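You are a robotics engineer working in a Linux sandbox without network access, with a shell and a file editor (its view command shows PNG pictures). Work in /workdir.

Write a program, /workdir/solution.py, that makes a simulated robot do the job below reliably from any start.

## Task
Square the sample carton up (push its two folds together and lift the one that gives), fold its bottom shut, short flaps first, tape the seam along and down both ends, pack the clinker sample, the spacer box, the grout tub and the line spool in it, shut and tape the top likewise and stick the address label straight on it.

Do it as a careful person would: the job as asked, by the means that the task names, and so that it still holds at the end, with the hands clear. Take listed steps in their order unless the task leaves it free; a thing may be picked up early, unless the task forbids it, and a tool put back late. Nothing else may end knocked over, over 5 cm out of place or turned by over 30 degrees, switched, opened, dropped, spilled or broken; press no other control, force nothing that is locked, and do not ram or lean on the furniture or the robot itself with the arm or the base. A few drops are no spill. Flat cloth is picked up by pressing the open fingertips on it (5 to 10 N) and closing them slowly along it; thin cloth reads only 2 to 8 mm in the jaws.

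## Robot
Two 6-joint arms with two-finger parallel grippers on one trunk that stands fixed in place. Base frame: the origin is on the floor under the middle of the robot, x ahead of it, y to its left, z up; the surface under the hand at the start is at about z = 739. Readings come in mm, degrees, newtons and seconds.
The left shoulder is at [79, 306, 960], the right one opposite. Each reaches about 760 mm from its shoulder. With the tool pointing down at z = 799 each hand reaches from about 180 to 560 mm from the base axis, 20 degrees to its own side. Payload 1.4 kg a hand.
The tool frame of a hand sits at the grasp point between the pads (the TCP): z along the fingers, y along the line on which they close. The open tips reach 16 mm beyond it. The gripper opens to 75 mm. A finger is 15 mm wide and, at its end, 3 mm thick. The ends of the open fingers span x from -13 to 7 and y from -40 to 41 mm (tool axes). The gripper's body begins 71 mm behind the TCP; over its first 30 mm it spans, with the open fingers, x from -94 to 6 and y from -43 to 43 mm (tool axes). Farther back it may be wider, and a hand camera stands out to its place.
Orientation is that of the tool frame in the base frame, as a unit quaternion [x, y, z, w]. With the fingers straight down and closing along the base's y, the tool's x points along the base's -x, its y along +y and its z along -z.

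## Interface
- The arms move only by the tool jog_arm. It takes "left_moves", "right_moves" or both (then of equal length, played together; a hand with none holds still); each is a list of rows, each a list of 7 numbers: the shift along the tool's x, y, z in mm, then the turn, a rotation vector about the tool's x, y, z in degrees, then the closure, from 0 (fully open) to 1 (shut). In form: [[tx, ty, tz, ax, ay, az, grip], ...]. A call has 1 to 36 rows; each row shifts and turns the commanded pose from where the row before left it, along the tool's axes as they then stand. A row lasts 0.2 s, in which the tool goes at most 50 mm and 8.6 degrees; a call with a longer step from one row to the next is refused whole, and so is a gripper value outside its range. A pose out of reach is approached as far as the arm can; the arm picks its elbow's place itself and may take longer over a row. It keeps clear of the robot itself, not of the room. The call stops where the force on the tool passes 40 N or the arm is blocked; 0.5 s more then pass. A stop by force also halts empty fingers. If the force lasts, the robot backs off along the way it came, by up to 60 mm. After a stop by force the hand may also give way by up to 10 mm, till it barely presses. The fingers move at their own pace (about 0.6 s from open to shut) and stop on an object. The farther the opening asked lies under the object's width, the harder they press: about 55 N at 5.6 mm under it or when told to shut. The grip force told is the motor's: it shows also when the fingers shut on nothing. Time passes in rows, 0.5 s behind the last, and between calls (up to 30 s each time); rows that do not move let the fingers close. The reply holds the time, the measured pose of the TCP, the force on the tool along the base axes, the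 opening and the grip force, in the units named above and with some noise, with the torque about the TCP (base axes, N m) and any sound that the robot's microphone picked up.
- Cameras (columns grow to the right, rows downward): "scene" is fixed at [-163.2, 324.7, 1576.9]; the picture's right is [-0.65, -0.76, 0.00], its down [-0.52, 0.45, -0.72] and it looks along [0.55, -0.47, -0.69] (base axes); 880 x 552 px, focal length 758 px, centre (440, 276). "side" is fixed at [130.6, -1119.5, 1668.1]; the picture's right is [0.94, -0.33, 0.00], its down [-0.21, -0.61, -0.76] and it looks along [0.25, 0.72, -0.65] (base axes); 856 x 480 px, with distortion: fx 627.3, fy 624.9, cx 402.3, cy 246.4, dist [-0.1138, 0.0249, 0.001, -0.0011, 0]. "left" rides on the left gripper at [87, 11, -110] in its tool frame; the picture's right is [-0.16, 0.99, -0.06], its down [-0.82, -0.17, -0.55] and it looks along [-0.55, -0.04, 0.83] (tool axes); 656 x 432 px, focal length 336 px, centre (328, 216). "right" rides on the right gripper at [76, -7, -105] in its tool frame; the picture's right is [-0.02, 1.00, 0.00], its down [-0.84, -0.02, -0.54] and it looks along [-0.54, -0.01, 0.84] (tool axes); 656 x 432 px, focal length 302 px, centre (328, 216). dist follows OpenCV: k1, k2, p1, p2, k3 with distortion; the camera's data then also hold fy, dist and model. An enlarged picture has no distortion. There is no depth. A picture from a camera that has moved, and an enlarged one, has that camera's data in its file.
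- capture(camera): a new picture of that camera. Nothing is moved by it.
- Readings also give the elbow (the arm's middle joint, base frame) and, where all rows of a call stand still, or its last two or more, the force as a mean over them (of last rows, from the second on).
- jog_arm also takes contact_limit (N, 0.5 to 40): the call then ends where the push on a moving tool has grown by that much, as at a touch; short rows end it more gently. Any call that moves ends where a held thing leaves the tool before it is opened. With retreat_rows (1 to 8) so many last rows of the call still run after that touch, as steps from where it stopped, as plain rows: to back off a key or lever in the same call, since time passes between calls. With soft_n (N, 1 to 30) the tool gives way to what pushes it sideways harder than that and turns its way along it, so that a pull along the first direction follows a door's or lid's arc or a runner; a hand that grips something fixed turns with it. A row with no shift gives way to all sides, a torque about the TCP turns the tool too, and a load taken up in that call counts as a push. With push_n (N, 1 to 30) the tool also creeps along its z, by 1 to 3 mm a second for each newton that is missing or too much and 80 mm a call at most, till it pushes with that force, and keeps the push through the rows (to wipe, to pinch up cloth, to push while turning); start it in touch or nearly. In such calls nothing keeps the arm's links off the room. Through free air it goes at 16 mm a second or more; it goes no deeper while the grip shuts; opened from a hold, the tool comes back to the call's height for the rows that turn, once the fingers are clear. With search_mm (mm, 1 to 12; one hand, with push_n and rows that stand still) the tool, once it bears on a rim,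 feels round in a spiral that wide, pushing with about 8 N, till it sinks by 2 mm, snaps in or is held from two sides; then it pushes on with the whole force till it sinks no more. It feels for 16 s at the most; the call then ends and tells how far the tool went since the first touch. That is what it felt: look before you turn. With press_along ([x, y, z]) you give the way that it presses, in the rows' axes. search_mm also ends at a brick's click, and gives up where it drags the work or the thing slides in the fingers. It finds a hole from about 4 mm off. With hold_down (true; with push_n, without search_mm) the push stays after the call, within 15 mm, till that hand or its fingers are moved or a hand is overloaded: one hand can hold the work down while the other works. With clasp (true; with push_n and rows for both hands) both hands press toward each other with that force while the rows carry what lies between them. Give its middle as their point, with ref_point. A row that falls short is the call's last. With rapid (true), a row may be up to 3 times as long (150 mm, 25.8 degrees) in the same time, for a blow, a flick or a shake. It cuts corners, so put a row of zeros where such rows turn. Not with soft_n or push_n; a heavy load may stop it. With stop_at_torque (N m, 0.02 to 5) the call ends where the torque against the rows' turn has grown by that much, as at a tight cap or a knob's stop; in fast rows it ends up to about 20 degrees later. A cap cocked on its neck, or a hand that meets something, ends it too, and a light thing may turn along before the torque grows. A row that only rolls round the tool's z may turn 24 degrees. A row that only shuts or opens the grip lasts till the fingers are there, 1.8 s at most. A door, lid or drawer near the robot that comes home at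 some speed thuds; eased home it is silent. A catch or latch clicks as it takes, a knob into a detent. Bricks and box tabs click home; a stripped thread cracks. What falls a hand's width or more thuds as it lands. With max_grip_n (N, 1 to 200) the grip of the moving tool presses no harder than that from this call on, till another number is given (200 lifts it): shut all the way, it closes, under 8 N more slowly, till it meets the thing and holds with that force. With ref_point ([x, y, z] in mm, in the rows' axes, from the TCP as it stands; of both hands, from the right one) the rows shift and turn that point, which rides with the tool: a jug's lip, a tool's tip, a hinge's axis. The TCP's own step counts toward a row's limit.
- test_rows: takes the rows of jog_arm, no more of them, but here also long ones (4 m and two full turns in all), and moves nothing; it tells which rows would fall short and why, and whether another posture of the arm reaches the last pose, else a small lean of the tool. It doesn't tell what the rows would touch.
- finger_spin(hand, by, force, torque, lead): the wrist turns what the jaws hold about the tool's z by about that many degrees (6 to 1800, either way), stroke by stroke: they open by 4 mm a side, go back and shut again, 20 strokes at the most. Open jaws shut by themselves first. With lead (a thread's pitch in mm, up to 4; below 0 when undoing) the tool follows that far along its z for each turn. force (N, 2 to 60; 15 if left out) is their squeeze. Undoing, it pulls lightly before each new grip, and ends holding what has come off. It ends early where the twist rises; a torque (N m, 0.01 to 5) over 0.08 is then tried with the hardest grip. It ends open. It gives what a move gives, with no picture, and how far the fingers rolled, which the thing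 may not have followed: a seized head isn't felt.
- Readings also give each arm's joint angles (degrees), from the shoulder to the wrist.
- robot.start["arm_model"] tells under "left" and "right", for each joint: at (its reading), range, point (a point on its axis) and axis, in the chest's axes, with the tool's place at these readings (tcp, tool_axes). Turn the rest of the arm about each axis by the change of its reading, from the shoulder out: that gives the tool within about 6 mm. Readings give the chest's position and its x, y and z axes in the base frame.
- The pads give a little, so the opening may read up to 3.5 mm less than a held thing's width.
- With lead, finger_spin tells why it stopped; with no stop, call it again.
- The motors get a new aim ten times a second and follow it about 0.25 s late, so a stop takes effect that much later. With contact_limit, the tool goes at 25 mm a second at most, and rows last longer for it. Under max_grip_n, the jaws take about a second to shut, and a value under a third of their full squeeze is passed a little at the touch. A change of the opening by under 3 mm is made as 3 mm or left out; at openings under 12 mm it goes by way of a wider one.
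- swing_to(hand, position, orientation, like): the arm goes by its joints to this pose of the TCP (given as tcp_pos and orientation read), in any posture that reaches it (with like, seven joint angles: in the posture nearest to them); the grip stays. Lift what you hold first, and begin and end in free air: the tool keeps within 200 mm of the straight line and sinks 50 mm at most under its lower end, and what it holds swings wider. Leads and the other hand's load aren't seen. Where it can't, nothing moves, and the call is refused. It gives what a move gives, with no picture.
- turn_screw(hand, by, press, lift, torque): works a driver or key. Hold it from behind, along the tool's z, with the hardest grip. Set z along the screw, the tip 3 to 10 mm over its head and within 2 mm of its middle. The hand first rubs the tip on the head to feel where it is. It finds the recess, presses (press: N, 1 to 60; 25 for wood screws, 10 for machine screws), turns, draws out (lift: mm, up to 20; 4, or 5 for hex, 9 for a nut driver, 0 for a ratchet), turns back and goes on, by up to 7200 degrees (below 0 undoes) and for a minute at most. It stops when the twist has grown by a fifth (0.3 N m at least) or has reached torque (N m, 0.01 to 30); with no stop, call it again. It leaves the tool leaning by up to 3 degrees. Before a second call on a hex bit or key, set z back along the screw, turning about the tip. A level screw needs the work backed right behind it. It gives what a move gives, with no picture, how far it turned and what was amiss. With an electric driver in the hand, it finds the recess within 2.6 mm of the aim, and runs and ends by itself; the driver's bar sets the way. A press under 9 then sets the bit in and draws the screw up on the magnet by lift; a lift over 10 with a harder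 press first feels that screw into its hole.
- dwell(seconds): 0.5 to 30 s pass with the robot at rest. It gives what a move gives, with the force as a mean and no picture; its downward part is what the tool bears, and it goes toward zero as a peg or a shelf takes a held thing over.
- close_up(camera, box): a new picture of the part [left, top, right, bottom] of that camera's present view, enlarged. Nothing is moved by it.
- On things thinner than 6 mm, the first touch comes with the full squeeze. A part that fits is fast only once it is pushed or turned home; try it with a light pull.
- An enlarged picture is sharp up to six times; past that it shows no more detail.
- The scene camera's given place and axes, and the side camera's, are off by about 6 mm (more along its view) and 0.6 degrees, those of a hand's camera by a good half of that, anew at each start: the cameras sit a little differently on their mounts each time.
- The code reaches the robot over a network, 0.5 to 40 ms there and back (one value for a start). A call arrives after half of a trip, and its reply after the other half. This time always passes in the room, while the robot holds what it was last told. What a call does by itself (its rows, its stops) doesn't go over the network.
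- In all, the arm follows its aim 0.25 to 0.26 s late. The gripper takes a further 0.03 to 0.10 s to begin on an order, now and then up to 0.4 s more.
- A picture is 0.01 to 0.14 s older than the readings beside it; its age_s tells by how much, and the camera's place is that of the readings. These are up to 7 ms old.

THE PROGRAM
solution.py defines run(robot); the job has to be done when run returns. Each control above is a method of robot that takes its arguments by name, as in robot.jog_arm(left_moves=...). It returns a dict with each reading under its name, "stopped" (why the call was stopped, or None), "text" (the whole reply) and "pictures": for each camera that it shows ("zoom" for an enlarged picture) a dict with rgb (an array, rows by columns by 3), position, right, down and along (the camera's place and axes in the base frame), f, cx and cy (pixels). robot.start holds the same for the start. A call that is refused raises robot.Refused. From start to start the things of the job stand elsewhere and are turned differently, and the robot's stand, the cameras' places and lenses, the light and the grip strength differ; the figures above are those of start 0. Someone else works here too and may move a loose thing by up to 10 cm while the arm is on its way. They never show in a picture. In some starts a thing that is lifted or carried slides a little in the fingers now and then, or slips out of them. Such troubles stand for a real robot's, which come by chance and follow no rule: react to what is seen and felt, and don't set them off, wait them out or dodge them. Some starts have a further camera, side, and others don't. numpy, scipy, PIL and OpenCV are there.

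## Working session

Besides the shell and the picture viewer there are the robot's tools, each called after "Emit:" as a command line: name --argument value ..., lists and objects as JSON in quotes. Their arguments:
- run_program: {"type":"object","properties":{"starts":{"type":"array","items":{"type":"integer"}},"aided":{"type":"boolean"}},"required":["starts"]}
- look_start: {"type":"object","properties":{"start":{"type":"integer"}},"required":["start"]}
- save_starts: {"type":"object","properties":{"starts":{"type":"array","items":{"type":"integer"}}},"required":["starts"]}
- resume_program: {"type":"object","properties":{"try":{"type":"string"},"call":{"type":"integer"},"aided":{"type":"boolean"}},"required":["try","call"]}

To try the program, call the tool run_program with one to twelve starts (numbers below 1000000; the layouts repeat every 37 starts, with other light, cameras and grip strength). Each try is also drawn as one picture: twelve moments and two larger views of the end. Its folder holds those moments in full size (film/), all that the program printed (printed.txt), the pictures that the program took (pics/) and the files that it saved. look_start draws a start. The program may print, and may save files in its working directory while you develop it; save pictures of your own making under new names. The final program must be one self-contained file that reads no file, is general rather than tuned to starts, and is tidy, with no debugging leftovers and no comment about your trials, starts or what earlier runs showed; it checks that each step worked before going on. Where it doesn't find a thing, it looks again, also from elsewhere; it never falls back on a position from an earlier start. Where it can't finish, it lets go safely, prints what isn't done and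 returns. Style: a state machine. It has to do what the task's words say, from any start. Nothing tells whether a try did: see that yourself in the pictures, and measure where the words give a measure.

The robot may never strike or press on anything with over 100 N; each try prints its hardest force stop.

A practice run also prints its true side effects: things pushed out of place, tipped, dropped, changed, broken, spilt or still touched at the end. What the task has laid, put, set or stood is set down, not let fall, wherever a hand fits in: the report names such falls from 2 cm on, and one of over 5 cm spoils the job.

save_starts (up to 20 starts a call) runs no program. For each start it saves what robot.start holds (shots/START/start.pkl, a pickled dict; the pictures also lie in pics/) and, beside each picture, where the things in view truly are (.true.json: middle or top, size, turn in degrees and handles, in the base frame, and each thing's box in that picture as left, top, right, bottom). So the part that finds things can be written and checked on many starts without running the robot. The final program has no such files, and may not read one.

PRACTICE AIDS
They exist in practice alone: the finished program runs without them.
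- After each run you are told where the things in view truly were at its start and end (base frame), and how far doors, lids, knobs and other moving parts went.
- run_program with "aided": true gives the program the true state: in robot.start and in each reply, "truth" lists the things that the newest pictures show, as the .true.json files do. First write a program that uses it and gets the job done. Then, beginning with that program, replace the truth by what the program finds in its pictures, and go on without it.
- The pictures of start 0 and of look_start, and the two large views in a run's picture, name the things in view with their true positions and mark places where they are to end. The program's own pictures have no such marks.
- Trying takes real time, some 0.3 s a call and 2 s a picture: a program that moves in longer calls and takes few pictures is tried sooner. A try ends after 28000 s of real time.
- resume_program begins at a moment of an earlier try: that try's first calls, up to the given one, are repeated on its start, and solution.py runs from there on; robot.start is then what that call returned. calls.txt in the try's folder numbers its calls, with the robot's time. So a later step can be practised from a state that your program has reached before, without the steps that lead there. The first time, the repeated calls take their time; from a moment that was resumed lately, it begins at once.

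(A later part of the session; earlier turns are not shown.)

```bash
cd /workdir && wc -l src/*.py && cat src/k_job.py
```

```text
   136 src/a_base.py
   204 src/b_arm.py
    63 src/c_view.py
   294 src/d_rig.py
   135 src/e_calib.py
   156 src/f_find.py
    99 src/g_things.py
   194 src/h_poses.py
   207 src/i_scene.py
   186 src/j_porter.py
   129 src/j_squaring.py
   630 src/k_job.py
  2433 total


# ---------------------------------------------------------------- the job

WORK_PLACES = ((470, -225, 33), (485, -200, 35), (445, -250, 30))
HAND_OVER = vec(340, 20)
SLOTS = {"grout tub": (-12, -74), "line spool": (40, 72), "clinker sample": (-26, 22), "spacer box": (38, -8)}
STEPS = ("find the things", "square the carton up", "shut and tape the bottom", *(f"pack the {name}" for name in SLOTS),
         "shut and tape the top", "stick the label on", "put the tape gun back")


def swept(frame, xs, ys):
    """Balls that cover a rectangle on the bench."""
    x, y = (np.linspace(low + 20, high - 20, int(high - low) // 30) for low, high in (xs, ys))
    return carried(frame, np.array([(*point, 20, 20) for point in itertools.product(x, y)]))


def work_space(place):
    """The part of the bench that the carton and the hands need at a work place."""
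    return np.vstack([swept(placed(*place), (-115, 120), (-150, 150)), swept(placed(*place), (-85, 0), (-230, -150)),
                      swept(placed(*place), (-40, 40), (140, 200))])


class Job:
    """The state machine: each state is a method that does and checks one step and returns the next state."""

    def __init__(self, robot):
        self.rig = Rig(robot)
        self.left, self.right = self.rig.hands
        self.scene = Scene(self.rig)
        self.porter = Porter(self.rig, self.scene)
        self.work_place = self.gun_home = self.squaring = self.fork = self.twist = None
        self.to_do, self.rivals, self.pushes = list(STEPS), [], itertools.cycle(PUSHES)
        self.history, self.flaps_apart = [], False

    def run(self):
        state = self.survey
        while self.to_do and self.count(self.recover) < 7 and self.count(state) < 30:
            self.history.append((self.to_do[0], state))
            try:
                state = state()
            except Trouble as trouble:
                print(f"Trouble in trying to {self.to_do[0]}: {trouble}")
                state = self.recover
        for move in (self.let_go, *(functools.partial(hand.travel, REST[hand.side]) for hand in self.rig.hands)):
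            with contextlib.suppress(Trouble):
                move()
        print("Not done: " + "; ".join(self.to_do) if self.to_do else "The carton is packed, taped and labelled.")

    def count(self, state, recent=0):
        """How often a state has been entered for the present step, at all or among some recent states."""
        return self.history[-recent:].count((self.to_do[0], state))

    def step_done(self):
        del self.to_do[0]
        return self.decide

    def decide(self):
        """Choose the state that suits the carton and the next step."""
        carton, step = self.scene.carton, self.to_do[0]
        if step == "square the carton up":
            return self.clear if carton.corner < 42 else self.step_done()
        if carton.lying:
            return self.stand
        if carton.corner < 76 and not carton.sealed and carton.flaps.max() < 20:
            return self.true_up
        if step.startswith(("shut", "pack")) and self.astray():
            return self.realign
        if step.startswith("pack") and not carton.sealed:
            return self.tip_over
        if carton.flaps[:2].min() < 10 and not self.flaps_apart:
            return self.spread
        if step == "shut and tape the bottom":
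            return self.ready_gun
        if step == "stick the label on":
            return self.stick_label if len(self.left.load) else self.peel_label
        return {"shut and tape the top": self.fold_short, "put the tape gun back": self.tidy}.get(step, self.pack)

    def recover(self):
        """Free the hands and see how things stand."""
        self.let_go()
        if self.to_do[0] == "find the things":
            return self.survey
        carton = self.inspect(shift=14, turn=6, corner=8 * (not self.scene.carton.sealed), flaps=3, rivals=self.rivals)
        self.rivals = []
        if carton.corner < 8:
            self.scene.note(CARTON, carton.place)
            self.find_flat_carton()
        if self.to_do[0].startswith("shut") and not carton.lying:
            self.scene.read_flaps()
        return self.decide

    # ---- shared moves

    def let_go(self):
        for hand in self.rig.hands[::-1]:
            hand.back_off()
        if self.porter.under_way:
            self.porter.break_off()

    def astray(self):
        """Whether the carton is too far off the work place, and has a flap to draw it by."""
        carton = self.scene.carton
        miss = carton.place - self.work_place
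        return carton.flaps[2:].min() < 45 and max(norm(miss[:2]) / 9, abs(miss[2]) / 2) > 1 + 0.3 * self.count(self.realign, 8)

    def watch(self, hand):
        """Stand by, looking at the carton."""
        post = self.scene.viewpoint(hand, self.scene.carton.frame[:3, 3], *((420, 50) if hand is self.right else (540, 0)))
        hand.travel(post, None if len(hand.load) else 75)

    def inspect(self, **doubts):
        for hand in self.rig.hands:
            self.watch(hand)
        self.right.move(self.right.aim)
        return self.follow(**doubts)

    def follow(self, **doubts):
        if not self.scene.track(**doubts):
            raise Trouble("the carton is not as expected")
        return self.scene.carton

    def find_flat_carton(self):
        for hand in self.rig.hands:
            self.watch(hand)
        return self.scene.locate(CARTON, self.right)

    def park(self, name, keep_out, suits=None):
        """Bring an item to the free place nearest to where both hands reach, of those that suit."""
        spots = sorted(itertools.product(range(240, 600, 15), range(-160, 440, 15)), key=lambda spot: norm(spot - HAND_OVER))
        places = ((*spot, yaw) for spot in spots for yaw in KINDS[name].yaws[::3])
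        goals = list(itertools.islice(filter(suits, self.porter.free_places(name, places, keep_out)), 0, 24, 3))
        if not goals:
            raise Trouble(f"there is no room to set the {name} aside")
        hand = self.porter.bring(name, self.rig.hands, Site(goals))
        self.scene.locate(name, hand)
        hand.travel(REST[hand.side])

    def shift_gun(self, places):
        goals = list(itertools.islice(places, 30))
        if not goals:
            raise Trouble("there is no room for the tape gun")
        self.scene.locate(GUN, self.porter.bring(GUN, [self.right], Site(goals)))

    # ---- states

    def survey(self):
        views = self.scene.survey()
        for name in KINDS:
            self.scene.find(name, views)
        for name in (CARTON, GUN, FEEDER, *LOADS):
            if name not in self.rig.things:
                self.scene.locate(name, self.right if name in (CARTON, GUN) else self.left)
        self.scene.review((CARTON, GUN, *LOADS))
        self.gun_home = self.scene.places[GUN]

        def merit(place):
            space = work_space(place)
            footing = apply(inverse(self.scene.edge) @ placed(*place), (-84, END, 0))[0]
            crowd = sum(block_clearance(space, self.rig.things[name]) < 0 for name in (*LOADS, GUN))
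            return min(footing + 10, block_clearance(space, self.rig.things[FEEDER]), 20) - 3 * crowd

        self.work_place = max(WORK_PLACES, key=merit)
        return self.step_done()

    def in_the_way(self, space):
        return [name for name in (*LOADS, GUN) if name in self.rig.things and block_clearance(space, self.rig.things[name]) < 5]

    def plan_squaring(self):
        """The plan for the nearest place at which the carton can be opened with the fewest things set aside."""
        here, going = self.scene.carton.place, self.in_the_way(work_space(self.work_place))
        loose = [block for name in (*LOADS, GUN) if name not in going for block in self.rig.things[name]]
        places = sorted(itertools.product(range(425, 540, 20), range(-320, -40, 20), (here[2], *range(-20, 31, 10))),
                        key=lambda place: norm((place - here) * (1, 1, 2)))
        places, draws = [place for place in places if norm((place - here) * (1, 1, 2)) > 14], self.count(self.draw)

        def plans():
            for place in [here] * int(here[0] > 405) + places:
                footing = apply(inverse(self.scene.edge) @ placed(*place), [(-50, 110, 0), (-50, -270, 0)])[:, 0].min()
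                plan = Squaring(self.rig, place, loose) if footing > (0 if place is here else 12) else None
                if plan and (plan.margin > max(2 - 2 * draws, -3) if place is here else plan.margin > 2 and plan.allows_drawing(here)):
                    yield plan

        return choose(itertools.islice(plans(), 15), lambda plan: -len(set(self.in_the_way(plan.space)) - set(going)),
                      "square the carton up", enough=-draws)

    def clear(self):
        """Set aside what lies where the hands or the carton have to go."""
        self.squaring = self.plan_squaring()
        keep_out = np.vstack([work_space(self.work_place), self.squaring.space])
        crowd = sorted(self.in_the_way(keep_out), key=lambda name: -self.scene.places[name][1])
        if not crowd:
            return self.square if self.squaring.place is self.scene.carton.place else self.draw
        if crowd[0] == GUN:
            shifts = itertools.product(range(-150, 61, 15), range(-150, 1, 15), range(-30, 31, 15))
            self.shift_gun(self.porter.free_places(GUN, self.scene.places[GUN] + sorted(shifts, key=norm), keep_out))
        else:
            self.park(crowd[0], keep_out)
        return self.clear

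    def arrive(self, legs):
        """Bring hands (hand: legs) over the flat carton; tell whether it and the things round it still lie as they did."""
        for hand, way in legs.items():
            hand.travel(way["reach"][0], 0)
        moved = self.scene.carton.corner < 8 and self.scene.review((CARTON, GUN, *LOADS))
        if moved:
            self.find_flat_carton()
        return not moved

    def draw(self):
        """Draw the flat carton to the place where it is to be opened."""
        goal, legs = self.squaring.place, self.squaring.drawing(self.scene.carton.place)
        if not legs or self.scene.carton.corner > 20:
            raise Trouble("there is no room to draw the carton")
        if not self.arrive(legs):
            return self.clear
        for hand, way in legs.items():
            hand.move(*way["reach"][1:], step=10)
        self.rig.move({hand: way["draw"] for hand, way in legs.items()}, step=9, hold=2)
        probe(self, 'drawn ' + ''.join(I((h.tool - h.aim.tool)[:3, 3]) for h in legs))
        self.rig.move({hand: way["leave"] for hand, way in legs.items()}, step=10)
        self.scene.note(CARTON, goal)
        self.find_flat_carton()
        print('  goal', I(goal))
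        return self.clear

    def square(self):
        """Push the two folds together, lift the one that gives and lead it so far over that it springs back square."""
        plan, start, offsets = self.squaring, self.scene.carton.corner, []
        if not self.arrive({hand: plan.legs(hand) for hand in self.rig.hands}):
            return self.clear
        for hand in self.rig.hands:
            _, near, on_bench = plan.legs(hand)["reach"]
            hand.move(near, step=15)
            hand.settle()
            hand.move(on_bench.tool, on_bench, step=5, hold=2)
            offsets.append((hand.tool - on_bench.tool)[2, 3] * Z)
        higher, harder = next(self.pushes) if start < 8 else (0, 0.6)
        near, stop = plan.legs(self.left, offsets[0])["aim"]
        self.left.move(near, step=5)
        self.left.settle()
        self.left.move(stop, hold=1)
        offsets = vec(*offsets) + (self.left.tool - stop.tool)[:3, 3] @ plan.folds[:3, 0] * X + [0 * Z, higher * Z]
        left, right = (plan.legs(hand, offset, harder, start) for hand, offset in zip(self.rig.hands, offsets))
        self.rivals = [plan.carton(corner) for corner in range(2, 93, 15)]
        self.right.move(*right["aim"], step=5)
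        height = right["creep"][-1].tool[2, 3]
        for tolerance in np.linspace(0.7, 1.5, 8):
            right = plan.legs(self.right, offsets[1], harder, start)
            self.right.move(*right["creep"], step=5, hold=1)
            error = self.right.tool[2, 3] - height
            print('  creep %.1f' % error)
            if abs(error) < tolerance:
                break
            offsets[1] -= 0.7 * error * Z
        for stop, push in zip(left["open"], right["open"]):
            self.rig.move({self.left: [stop], self.right: [push]}, step=6)
            excess = norm(apply(self.left.tool - self.right.tool, TIP)) - norm(apply(stop.tool - push.tool, TIP))
            seen_push(self, excess)
            if excess < -30:
                raise Trouble("a fingertip slid off its fold")
        probe(self, 'span %.1f' % excess)
        if excess > 5:
            self.rig.move({self.left: left["undo"], self.right: right["undo"]}, step=8)
            raise Trouble("neither fold gave")
        self.rig.move({self.left: left["rise"], self.right: right["rise"]}, step=9)
        self.scene.note_carton(plan.carton(90))
        self.left.move(*left["leave"], step=10)
        self.left.travel(REST["left"])
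        self.right.move(*right["over"], step=9, hold=20)
        probe(self, 'over')
        self.right.move(*right["leave"], step=9)
        if self.inspect(shift=10, turn=3, corner=8, rivals=self.rivals[3:6]).corner < 42:
            raise Trouble("the carton did not open")
        self.rivals = []
        return self.step_done()

    def stand(self):
        """Pinch the upper flap of the lying carton and roll the carton upright at the work place."""
        carton, space = self.scene.carton, work_space(self.work_place)
        self.scene.review(LOADS)
        for name in set(self.in_the_way(space)) - {GUN}:
            self.park(name, space)
        upright = Carton(*self.work_place, False, carton.sealed, carton.corner)
        self.rivals = [carton, upright]
        options = {self.right: ((20, 30, 40, 50), (0, 8, 16, 24), (0, 20, -20, 35, -35), (0, 40, -30), (0, 180)),
                   self.left: ((20, 30, 40), (0,), (45, 55), (55,), (0,))}
        ways = ((hand, raising(carton, upright, y, aside, roll, droop, lean))
                for hand in options for droop, lean, aside, y, roll in itertools.product(*options[hand]))

        def score(way):
            hand, path = way
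            margin = hand.margin(path[:2], self.rig.obstacles("backdrop"), 75)
            return margin if margin < -3 else min(margin, hand.margin(path[2:], self.rig.obstacles("backdrop", CARTON), 50))

        hand, path = choose(ways, score, "stand the carton up", enough=10)
        hand.other.travel(REST[hand.other.side])
        hand.travel(path[0], 75)
< truncated lines 312-346 >
....leave(legs["leave"])
        self.scene.note_carton(goal)
        self.inspect(shift=10, turn=4, corner=0 if carton.sealed else 4, flaps=4)
        return self.decide

    def pinch(self, *hands):
        for hand in hands:
            hand.jaws = 0
        self.rig.move({hand: [hand.aim] for hand in hands}, hold=3, max_grip_n=200.0)
        if not all(1.2 < hand.width < 6 for hand in hands):
            raise Trouble("the fingers did not get the flap")

    def bend(self, targets):
        self.left.move(*targets, step=8, turn=5, hold=2)
        if not 1.2 < self.left.width < 8 or gap(self.left.tool, self.left.aim.tool)[0] > 20:
            raise Trouble("the flap does not follow the left hand")

    def unpinch(self, legs):
        self.left.jaws = 24
        self.left.move(*legs["open"], hold=2)
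        self.left.leave(legs["leave"], 10)

    def gun_room(self, place):
        """How well the gun can be taken up for work from a place; a hand that has to lean far counts against it."""
        tool, _, room = self.porter.pick_up(self.right, GUN, WORKING_GRIP, place)
        return room - 20 * (abs(tool[2, 1]) > 0.2)

    def ready_gun(self):
        """Turn the gun on the bench, if need be, so that the hand can take it the right way round."""
        here = self.scene.places[GUN]
        if self.gun_room(here) > 8:
            return self.fold_short
        shifts = itertools.product(range(-150, 61, 30), range(-150, 91, 30), range(0, 131, 10))
        places = self.porter.free_places(GUN, here + sorted(shifts, key=norm), work_space(self.work_place))
        self.shift_gun(place for place in places if self.gun_room(place) > 14 and self.gun_room(place - 6 * Z) > 14)
        return self.ready_gun

    def lead_long_flaps(self, way, purpose):
        """Pinch a long flap with each hand and lead both through the legs of a way."""
        (left, right), carton = self.rig.hands, self.scene.carton
        grips = {left: ((20, 60), (10, 64), (10, 68), (50, 62)), right: ((-10, 10), (-10, 20), (-10, 30), (-40, 20))}
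        legs = {hand: hand.choose((way(hand, carton, *grip) for grip in grips[hand]), purpose, 40) for hand in grips}

        def both(leg):
            return {hand: legs[hand][leg] for hand in legs}

        for hand in legs:
            hand.reach(legs[hand]["reach"], 40)
        self.pinch(left, right)
        self.rig.move(both("press"), step=6, turn=4, hold=14)
        probe(self, 'apart')
        self.rig.move(both("ease"), step=8, hold=1)
        left.jaws = right.jaws = 30
        self.rig.move({hand: [hand.aim] for hand in legs}, hold=2)
        self.rig.move(both("leave"), step=12)

    def true_up(self):
        """Square up an upright carton that has sprung back too far."""
        self.lead_long_flaps(shearing, "true the carton up")
        self.scene.note_carton(Carton(*self.scene.carton.place, False, False, 86))
        self.watch(self.right)
        self.inspect(shift=10, turn=5, corner=8, flaps=4)
        return self.decide

    def spread(self):
        """Bend the long flaps apart, so that they stay clear of the short ones and of what is packed."""
        self.lead_long_flaps(spreading, "spread the flaps")
        self.scene.expect({FRONT: -8, BACK: -8})
        self.watch(self.right)
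        self.inspect(shift=8, turn=3, corner=0 if self.scene.carton.sealed else 4, flaps=4)
        self.flaps_apart = True
        return self.decide

    def fold_short(self):
        """Fold a short flap that still stands, so far down that it stays low."""
        hand, carton = self.right, self.scene.carton
        if carton.flaps[:2].min() > 58:
            return self.hold_shut if carton.flaps.min() > 72 else self.fold_long
        k = int(carton.flaps[1] <= 58)
        legs = hand.choose((short_fold(hand, carton.frame, 1 - 2 * k, carton.flaps[k], pitch) for pitch in (15, 20, 10, 30, 40)),
                           "fold a short flap", 40)
        self.watch(self.left)
        hand.reach(legs["reach"], 50)
        self.pinch(hand)
        hand.move(*legs["fold"], step=8, turn=5)
        for (*_, hand.jaws), aim in zip(UNPINCHING, legs["open"]):
            hand.move(aim, step=12, turn=7)
        hand.move(*legs["press"], step=8, hold=10)
        probe(self, 'pressed')
        hand.move(*legs["leave"], step=12)
        self.scene.expect({k: 70})
        if self.inspect(shift=10, turn=4, corner=4, flaps=3, unknown=[k]).flaps[k] < 10:
            self.flaps_apart = False
        return self.decide

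    def fold_long(self):
        """Fold the long flaps with the left hand while the right one keeps down what is shut."""
        left, right = self.rig.hands
        carton = self.scene.carton
        back, front = (left.choose((long_fold(left, carton.frame, way, carton.flaps[k], pitch) for pitch in (72, 78, 84, 90)),
                                   "fold a long flap", 40) for way, k in ((1, BACK), (-1, FRONT)))
        iron = right.choose((ironing(right, carton.frame, lean) for lean in (14, 20, 26, 32)), "keep the short flaps down")
        keep = right.choose((keeping(right, carton.frame, lean) for lean in (0, 4, 8, 12, 16, 24)), "keep the long flaps down", 45)
        left.reach(back["reach"], 40)
        self.pinch(left)
        right.travel(iron["reach"][0], 0)
        if carton.flaps[2:].max() < 22:
            right.move(*iron["reach"][1:], step=12, hold=2)
            probe(self, 'iron')
            self.bend(back["begin"])
            right.move(*iron["leave"], step=20)
        self.bend(back["fold"])
        right.move(*keep["reach"], step=12)
        probe(self, 'back')
        self.unpinch(back)
        right.move(*keep["back"], step=8)
        self.scene.expect({LEFT: 90, RIGHT: 90, BACK: 90})
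        left.reach(front["reach"], 40)
        self.pinch(left)
        self.bend(front["begin"])
        self.bend(front["fold"])
        probe(self, 'front')
        right.move(*keep["lift"], step=10)
        right.jaws = 45
        right.move(*keep["spread"], step=8, hold=1)
        right.settle()
        right.move(*keep["both"], step=8, hold=1)
        probe(self, 'both')
        self.unpinch(front)
        probe(self, 'out')
        right.move(*keep["shut"], step=8, hold=1)
        probe(self, 'shut')
        self.scene.expect({FRONT: 90})
        return self.hold_shut

    def hold_shut(self):
        """Take both long flaps over with the left hand, so that the right one is free for the gun."""
        left, right = self.rig.hands
        box = self.follow(shift=10, corner=2).frame
        self.fork = left.choose((forking(left, box, pitch) for pitch in (45, 52, 60)), "hold the long flaps", 49, [right.aim])
        left.reach(self.fork["reach"], 49)
        for aim in self.fork["press"]:
            left.move(aim, step=10)
        right.leave([right.aim.tool, shifted(right.aim.tool, 15 * Z)])
        self.watch(right)
        if self.follow(unknown=(FRONT, BACK)).flaps.min() < 72:
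            raise Trouble("the long flaps are not shut")
        self.scene.expect({FRONT: 90, BACK: 90})
        return self.tape

    def tape(self):
        """Tape the seam from the right wall to the left one; halfway the left hand makes room and holds a corner."""
        left, right = self.rig.hands
        gun = self.porter.approach(GUN, lambda: self.porter.plan(GUN, [right], Site([self.scene.places[GUN]]), [WORKING_GRIP]))
        gun = self.porter.take(gun)
        right.travel(taping(right, self.scene.carton.frame, gun.grip)["reach"][0], step=25)
        right.settle()
        box, grip = self.follow().frame, self.porter.true_grip(gun)
        legs = taping(right, box, grip)
        holds = (pressing(left, box, spot, pointing(yaw, pitch, roll), 16)
                 for spot, pitch, yaw, roll in itertools.product(((64, 88), (70, 98)), (68, 75), (-122, -129), (-70, -50)))
        hold = left.choose(holds, "hold the carton for taping", 0, [aim for leg in list(legs)[3:] for aim in legs[leg]])
        right.move(legs["reach"][-1], step=15)
        right.settle()
        right.move(*legs["stick"], step=8, hold=5)
        probe(self, 'stick')
        if "rip" not in right.move(*legs["begin"], step=6, turn=4):
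            raise Trouble("the tape did not take")
        left.leave(self.fork["leave"])
        left.reach(hold["reach"], 0)
        for aim in hold["press"]:
            left.move(aim, step=10)
        right.move(*legs["along"], step=7, turn=4)
        self.tape_end(box, grip)
        right.move(*legs["leave"], step=15)
        left.leave(hold["leave"])
        left.travel(REST["left"])
        self.porter.put(gun)
        self.inspect()
        if not all(self.scene.tape_shows()):
            raise Trouble("the tape does not lie along the seam and down both ends")
        return self.step_done()

    def tape_end(self, box, grip):
        """Roll over the left edge and down the wall, pulling harder where the gun stays behind, and cut the tape."""
        hand, roller, drag = self.right, apply(inverse(grip), ROLLER + 29 * Z), 0.4
        for leg, way in (("edge", box[:3, 1]), ("end", -Z)):
            hand.move(*taping(hand, box, grip, drag)[leg], step=5, turn=4, hold=1)
            for _ in range(3):
                distance, force = hand.lag(roller, way)
                probe(self, '%s lag %.0f' % (leg, distance))
                if distance < 4:
                    break
                drag = min(drag + force, 8)
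                hand.move(taping(hand, box, grip, drag)[leg][-1], step=7, turn=4, hold=1)
        for aim in taping(hand, box, grip, drag)["cut"]:
            heard = hand.move(aim, step=8, turn=3, hold=1)
            probe(self, 'cut')
            if "snap" in heard:
                break

    def tip_over(self):
        """Clasp the carton by its end walls and roll it onto its back."""
        carton, legs = self.scene.carton, {}
        leans = sorted(itertools.product((35, 50, 65, 80), (0, 10, 20, 30, 42)), key=lambda lean: lean[1] - lean[0])
        for hand in self.rig.hands[::-1]:
            legs[hand] = hand.choose((tipping(hand, carton.frame, 34, *lean) for lean in leans), "tip the carton over", 75)
            hand.reach(legs[hand]["reach"], 75)
        lying = Carton(*apply(carton.frame, (6, 22, 0))[:2], carton.place[2], True, True, carton.corner)
        self.rivals = [carton, lying]
        for leg in ("clasp", "roll", "leave"):
            self.rig.move({hand: way[leg] for hand, way in legs.items()}, step=9, turn=6, hold=2)
            probe(self, leg)
        self.scene.note_carton(lying)
        self.inspect(shift=12, turn=5, flaps=3)
        return self.stand

    def pack(self):
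        """Put the next item into its place in the carton, by way of the middle of the bench if it is out of reach."""
        name, carton = self.to_do[0].removeprefix("pack the "), self.scene.carton
        slot = carton.frame[:3, :2] @ SLOTS[name]
        site = Site([carton.place + slot + 90 * Z], 8.0, (200 * Z - slot / 3, 120 * Z, 48 * Z), -10.0, 6.0)
        hands = self.rig.hands[::-1]
        holds = sorted(((self.porter.stance(hand, name, grip, site)[2], hand, grip) for hand in hands
                        for grip in handling(name, self.scene.places[name]).grips), key=lambda hold: -min(hold[0], site.enough))
        least = max(min(holds[0][0], 3) - 2 * self.count(self.pack), -3)

        def handy(place):
            return any(room > least + 1 and self.porter.pick_up(hand, name, grip, place)[2] > 5 for room, hand, grip in holds[:4])

        if self.porter.plan(name, hands, site).margin < least:
            self.park(name, outline(carton.blocks()), handy)
        self.porter.bring(name, hands, site)
        self.scene.track()
        return self.step_done()

    def peel_label(self):
        """Peel the label off the feeder, held so that it can be laid along the seam."""
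        left, box = self.left, self.scene.carton.frame
        self.scene.look(left, vec(*self.scene.places[FEEDER][:2], 75), 280)
        self.scene.locate(FEEDER, left)
        twists = [rot(roll * Z) @ rot(aside * Y) for aside in (0, -20, 20, -40, 40) for roll in (-90, 90)]
        ways = ((peeling(left, self.scene.places[FEEDER], pitch, twist), twist) for twist in twists for pitch in (72, 80, 64, 56))

        def score(way):
            return min(left.margin(whole(way[0]), self.rig.obstacles("backdrop", FEEDER), 26),
                       left.margin(whole(laying(left, box, 64, way[1])), self.rig.obstacles("backdrop", CARTON), 0))

        legs, self.twist = choose(ways, score, "take the label", 10)
        left.reach(legs["reach"], 26)
        left.grip(0, hold=3)
        left.carry(string_of_balls(30 * Z, 110 * Z, 35, 3))
        left.move(*legs["peel"], step=6)
        return self.stick_label

    def stick_label(self):
        """Lay the label beside the seam, hold it down while the left hand draws out, and dab it on."""
        left, right = self.rig.hands
        box = self.scene.carton.frame
        left.travel(laying(left, box, 64, self.twist)["reach"][0], step=20)
        left.carry()
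        left.settle()
        self.scene.views = self.scene.glance(box[:3, 3], 260)
        held = self.scene.label_place(box @ HELD_LABEL, (5, 5, 5, 5, 2, 4))
        spot = box @ placed(*LABEL, -held[2]) @ pose(-held[0] * X)
        lay = left.choose((laying(left, spot, pitch, self.twist) for pitch in (64, 58, 70)), "lay the label")
        left.move(*lay["reach"], *lay["lay"], step=6)
        left.settle()
        probe(self, 'laid', True)
        axes = choose((pointing(yaw, pitch, roll) for pitch in (20, 35) for yaw in (50, 0, 90) for roll in (50, 0, -50)),
                      lambda axes: right.margin(whole(pressing(right, box, LABEL, axes, 0)), self.rig.obstacles("backdrop", CARTON), 0),
                      "press the label")
        press = pressing(right, box, (LABEL[0], -20), axes, 12)
        right.reach(press["reach"], 0)
        right.move(*press["press"], step=8)
        left.jaws = 15
        left.move(*lay["open"], hold=3)
        left.leave(lay["leave"], 7)
        self.watch(left)
        right.move(*press["leave"], step=12)
        for y in range(-50, 51, 20):
            right.move(*whole(pressing(right, box, (LABEL[0], y), axes, 6)), step=14)
        box = self.inspect().frame
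        if not self.scene.label_shows():
            raise Trouble("the label is not on the carton")
        skew = self.scene.label_place(box @ pose((*LABEL, TOP + 1)), (8, 8, 0, 0, 0, 4))[2]
        if abs(skew) > 8:
            print(f"The label lies {abs(skew):.0f} degrees askew.")
        return self.step_done()

    def tidy(self):
        """Put the gun back where it lay."""
        miss = self.scene.places[GUN] - self.gun_home
        if norm(miss[:2]) < 25 and abs(wrap(miss[2])) < 12:
            return self.step_done()
        shifts = itertools.product(range(-20, 21, 10), range(-20, 21, 10), (0, -8, 8))
        self.shift_gun(iter(self.gun_home + sorted(shifts, key=norm)))
        return self.tidy
```

```bash
cd /workdir && sed -n 310,348p src/k_job.py; cat src/h_poses.py
```

```text
        self.inspect(shift=12, turn=5, corner=0 if carton.sealed else 10, flaps=4)
        self.rivals = []
        return self.decide

    def realign(self):
        """Draw the upright carton back to the work place by one of its long flaps."""
        carton = self.scene.carton
        goal, blocks = carton.moved(self.work_place), self.rig.obstacles("backdrop", CARTON)
        drag = 0.5 * sum(weight for name, (_, weight) in LOADS.items() if f"pack the {name}" not in self.to_do)
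        grips = ((self.right, 0, 0), (self.right, 0, 20), (self.right, -20, 35), (self.left, 20, 60), (self.right, -80, 55))
        ways = ((hand, towing(hand, carton.frame, goal.frame, drag, way, carton.flaps[k], *grip))
                for hand, *grip in grips for way, k in ((-1, FRONT), (1, BACK)) if carton.flaps[k] < 45)

        def score(way):
            hand, legs = way
            return min(hand.margin(whole(legs), blocks, 50), hand.margin(legs["reach"], carton.blocks()[:2], 50))

        hand, legs = choose(ways, score, "draw the carton to its place", 10)
        self.watch(hand.other)
        hand.reach(legs["reach"], 50)
        self.pinch(hand)
        hand.move(*legs["draw"], step=9, turn=4, hold=2)
        hand.grip(40, hold=2)
        hand.leave(legs["leave"])
        self.scene.note_carton(goal)
        self.inspect(shift=10, turn=4, corner=0 if carton.sealed else 4, flaps=4)
        return self.decide

    def pinch(self, *hands):
        for hand in hands:
            hand.jaws = 0
        self.rig.move({hand: [hand.aim] for hand in hands}, hold=3, max_grip_n=200.0)
        if not all(1.2 < hand.width < 6 for hand in hands):
            raise Trouble("the fingers did not get the flap")

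    def bend(self, targets):
        self.left.move(*targets, step=8, turn=5, hold=2)
        if not 1.2 < self.left.width < 8 or gap(self.left.tool, self.left.aim.tool)[0] > 20:
            raise Trouble("the flap does not follow the left hand")


# ---------------------------------------------------------------- ways of the hands

TIP = vec(-3, 0, 16)
TOP, END = 54.5, 114.0
LABEL = (-37.0, 0.0)
HELD_LABEL = pose((LABEL[0], 9, TOP + 74), rot(40 * X))


def touching(hand, point, axes, force=(0, 0, 0), spot=TIP):
    """The aim that puts a spot of the hand on a point and exerts a force there."""
    tool = pose(point - axes[:3, :3] @ spot, axes)
    return hand.pushing(tool, point, np.asarray(force, float)) if any(force) else as_aim(tool)


def on(hand, frame, point, axes, down=0.0, spot=TIP):
    """The same with the point and the axes given in a frame, pressing downward."""
    return touching(hand, apply(frame, point), frame[:3, :3] @ axes, -down * Z, spot)


def on_flap(box, across, y, aside, roll, droop=0, out=0):
    """The tool's pose on the back flap while that is in line with its wall."""
    return box @ pose(80 * across + vec(2, y, 110 + out), rot(droop * Y) @ pointing(-90, aside, roll))


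def raising(lying, upright, y, aside, roll, droop, lean):
    """The way of a hand that takes a lying carton by its upper flap, rolls it upright and leaves it.

    The fingers start drooping against the flap and end leaning outward; the flap bends to suit.
    """
    foot = vec(-84, 0, -upright.frame[2, 3])
    path = [on_flap(lying.frame, lying.across, y, aside, roll, droop, 50 - droop / 2)]
    for angle in range(0, 91, 10):
        frame = blend(lying.frame @ about(foot, 90 * Y), upright.frame, min(1, angle / 60)) @ about(foot, (angle - 90) * Y)
        tool = on_flap(frame, lying.across, y, aside, roll, max(0, droop - angle) + min(0, 90 - angle - lean))
        path.append(shifted(tool, 6 * (0 < angle < 90) * Z))
    return path + [on_flap(upright.frame, upright.across, y, aside, roll, -lean - 8, 52)]


def tipping(hand, box, height, first, last):
    """A hand's legs in rolling the carton over its far edge, leaning first by one angle and at last by another.

    The open hand sits astride a front corner, its outer finger pressing on the end wall.
    """
    def at(angle, force=0, out=0, back=0):
        slide = np.interp(angle, (0, 40, 70, 90), (0, 117 + 0.8 * height, 117 + 0.8 * height, 210))
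        point = apply(about((84, 0, -130.5), angle * Y), (-66, hand.way * (END + out), height)) + (-slide, 0.6 * min(angle, 40), 0)
        lean = rot(-max(first - angle, last) * Y)
        axes = lean @ pointing(-90 * hand.way, 27, -90 * hand.way)
        return touching(hand, apply(box, point + back * lean[:, 2]), box[:3, :3] @ axes,
                        force * (0.1 * Z - hand.way * box[:3, 1]), TIP + 37.5 * hand.way * np.sign(axes[1, 1]) * Y)

    return {"reach": [at(0, 0, 25, 30), at(0, 0, 12)], "clasp": [at(0), at(0, 6)],
            "roll": [at(angle, 6) for angle in range(10, 91, 10)], "leave": [at(90), at(90, 0, 15), at(90, 0, 25, 45)]}


def pinching(hand, box, way, angle, y, aside, up=0, force=(0, 0, 0)):
    """The aim at which a hand, leaning aside, has a long flap (way: 1 back, -1 front) from above."""
    flap = box @ pose((80 * way, 0, 50.5), rot(-angle * way * Y))
    return touching(hand, apply(flap, (2 * way, y, 54 + up)), flap[:3, :3] @ pointing(-90, aside), force)


def towing(hand, start, goal, drag, *grip):
    """The legs of drawing the carton by a long flap from one frame to another."""
    def at(box, *more):
        return pinching(hand, box, *grip, *more)

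    way = (at(goal).tool - at(start).tool)[:3, 3]
    return {"reach": [at(start, 46), at(start)],
            "draw": [*(at(blend(start, goal, share), 0, drag * way / max(norm(way), 8)) for share in (0.5, 1)), at(goal)],
            "leave": [at(goal, 46)]}


def spreading(hand, carton, y, aside):
    """The legs of bending a long flap outward: the back one for the left hand, the front one for the right."""
    def at(angle, up=0, force=0):
        return pinching(hand, carton.frame, hand.way, angle, y, aside, up, hand.way * force * carton.frame[:3, 0])

    return {"reach": [at(0, 46), at(0)], "press": [at(-10, 0, 1.5), at(-22, 0, 2.5)], "ease": [at(-8)], "leave": [at(-8, 46)]}


def shearing(hand, carton, y, aside):
    """The legs of leading a skewed upright carton, by the same flaps, so far the other way that it springs back square."""
    def at(corner, up=0, force=0):
        box = carton.frame @ pose(80 * hand.way * vec(sin(corner) - 1, -cos(corner), 0) + 50 * min(cos(corner), 0) * Y)
        return pinching(hand, box, hand.way, 0, y, aside, up, hand.way * force * box[:3, :3] @ (cos(corner), sin(corner), 0))

    return {"reach": [at(carton.corner, 46), at(carton.corner)], "press": [at(corner, 0, 2.5) for corner in (90, 105, 120, 137)],
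            "ease": [at(112, 0, 1), at(88)], "leave": [at(88, 46)]}


UNPINCHING = ((67, 46, 14), (74, 28, 22), (82, 10, 30), (90, 0, 34))  # the flap's angle, the hand's tilt, the jaws' width


def short_fold(hand, box, way, start, pitch):
    """The legs of folding a short flap (way: 1 left, -1 right): pinched at first, then pressed by the outer finger."""
    def at(angle, tilt, width=34, down=0, reach=60):
        point = apply(pose((0, 112 * way, 46.5), rot(angle * way * X)), (-25, 2 * way * (width > 0), reach))
        return on(hand, box, point, rot(tilt * way * X) @ pointing(0, pitch), down, TIP + way * width / 2 * Y)

    return {"reach": [at(start, start, 0, reach=110), at(start, start, 0)],
            "fold": [at(angle, angle, 0, 3) for angle in np.linspace(start, 60, 5)[1:]],
            "open": [at(*stage, 5) for stage in UNPINCHING],
            "press": [at(100, 0, down=6), at(113, 0, down=6)],
            "leave": [at(90, 0), at(66, 0), at(30, 0, reach=115)]}


def long_fold(hand, box, way, start, pitch):
    """The legs of folding a long flap (way: 1 back, -1 front), pinched at its left corner.

    The hand leaves still pressing down, so that the lower finger's rough side stays off the flap.
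    """
    def at(angle, down=0, out=0, width=4):
        axes = pointing(-90, pitch)
        return on(hand, box @ pose((80 * way, 0, 50.5), rot(-angle * way * Y)), vec(way * width / 2, 76, 53) - out * axes[:, 2], axes, down)

    angles = np.linspace(start, 76, 8)
    return {"reach": [at(start, 0, 62), at(start)], "begin": [at(angle, 4) for angle in angles[:4]],
            "fold": [at(angle, 5) for angle in angles[4:]], "open": [at(76, 5, 0, 24)],
            "leave": [at(77, 4, 18, 24), at(77, 0, 40, 24), at(72, 0, 56, 24)]}


def ironing(hand, box, lean):
    """The legs of keeping both short flaps down with the fingers' slanted backs."""
    def at(y, height, down=0):
        axes = rot(-max(lean, lean - 11 + 0.16 * height - 0.17 * y) * Y) @ pointing(90, 33, 180)
        return on(hand, box, (-8, y, 50.5 + height), axes, down, vec(-53, 0, -22))

    return {"reach": [at(-50, 115), at(0, 25), at(0, -5, 5)], "leave": [at(0, 20), at(-50, 60), at(-90, 110)]}


def keeping(hand, box, lean):
    """The legs of keeping the long flaps down at their right ends: first the back one, then both with a finger on each."""
    def at(x, height, down=0):
        axes = rot(-(lean + 0.3 * max(0, height - 20)) * Y) @ pointing(90, 15, 180)
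        return on(hand, box, (x, -76, TOP + height), axes, down, TIP - 10 * X)

    x = max(24, 15 + lean)
    return {"reach": [at(x, 45), at(x, 20 - x / 4), at(x, 20 - x / 4, 5)], "back": [at(x, 0, 12)], "lift": [at(x, 6), at(x, 42)],
            "spread": [at(0, 42)], "both": [at(0, 20), at(0, 18, 6)], "shut": [at(0, 4, 18)]}


def forking(hand, box, pitch):
    """The legs of holding both long flaps shut from the left."""
    def at(y, height, down=0):
        return on(hand, box, (0, y, TOP + height), pointing(-90, pitch + (y - 60) / 4), down, TIP + 10 * X)

    return {"reach": [at(130, 45), at(60, 25)], "press": [at(60, 0, down) for down in (3, 11, 19)],
            "leave": [at(60, 0), at(66, 15), at(130, 45)]}


def pressing(hand, box, spot, axes, force):
    """The legs of pressing the shut fingers on a spot of the carton's top."""
    def at(height, down=0):
        return on(hand, box, (*spot, TOP + height), axes, down, TIP - np.clip(100 * axes[2], (-10, -3, 0), (10, 3, 0)))

    return {"reach": [at(30), at(8)], "press": [at(0, down) for down in np.linspace(0, force, 4)], "leave": [at(0), at(30)]}


def taping(hand, box, grip, drag=0.4):
    """The legs of rolling the gun up the right wall, along the seam and down the left wall, and of tipping its blade in."""
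    def at(y, z, facing, lean, force=0, off=0, pull=drag):
        normal, ahead = vec(0, sin(facing), cos(facing)), vec(0, cos(facing), -sin(facing))
        gun = box @ pose(vec(0, y, z) + (12 + off) * normal, rot(-lean * X) @ axes_zx(-X, -Z)) @ pose(-ROLLER)
        return hand.pushing(gun @ shifted(grip, -29 * Z), apply(gun, ROLLER), box[:3, :3] @ (pull * (force > 0) * ahead - force * normal))

    return {"reach": [at(-END, 25, -90, -28, off=40), at(-END, 0, -90, -30, off=12)],
            "stick": [at(-END, 0, -90, -30), at(-END, 0, -90, -30, 5.5, pull=0)],
            "begin": [at(-END, 30, -90, -30, 5), *(at(-END, TOP, facing, 6 + 0.4 * facing, 2) for facing in (-90, -60, -30, 0)),
                      at(-100, TOP, 0, 6, 6), at(-20, TOP, 0, 0, 6)],
            "along": [at(60, TOP, 0, 40, 6), at(100, TOP, 0, 59, 5)],
            "edge": [at(END + 11, TOP, 0, 59, 1.5)],
            "end": [at(END, 45, 90, 59, 1), at(END, 40, 90, 59, 5), at(END, 2, 90, 57, 5)],
            "cut": [at(END, z, 90, lean, 3.5, max(0, 42 - lean) / 2)
                    for z, lean in ((-6, 48), (-12, 41), (-16, 37), (-8, 35), (-2, 32), (4, 29), (12, 27))],
            "leave": [at(END, -2, 90, 40, off=24), at(END, 110, 90, 30, off=24), at(-60, TOP, 0, 0, off=50)]}


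def peeling(hand, place, pitch, twist):
    """The legs of taking the label by its free end and peeling it off the feeder; twist turns the tool against the label."""
    def at(x, z):
        return on(hand, placed(*place, 75), (x, 0, z), pointing(0, pitch) @ twist)

    return {"reach": [at(-88, 22), at(-70, 8), at(-44, 0)], "peel": [at(-42, 15), at(-35, 40), at(-20, 70), at(-10, 100), at(-10, 140)]}


def laying(hand, box, pitch, twist):
    """The legs of laying the label beside the seam, far end first, and of drawing the fingers out from under it."""
    def at(y, height):
        return on(hand, box, (LABEL[0], y, TOP + height), pointing(-90, pitch) @ twist)

    return {"reach": [at(44, 100)], "lay": [at(44 - height ** 2 / 220, height) for height in (55, 40, 25, 12, 5)],
            "open": [at(44, 9)], "leave": [at(100, 9), at(150, 45)]}
```

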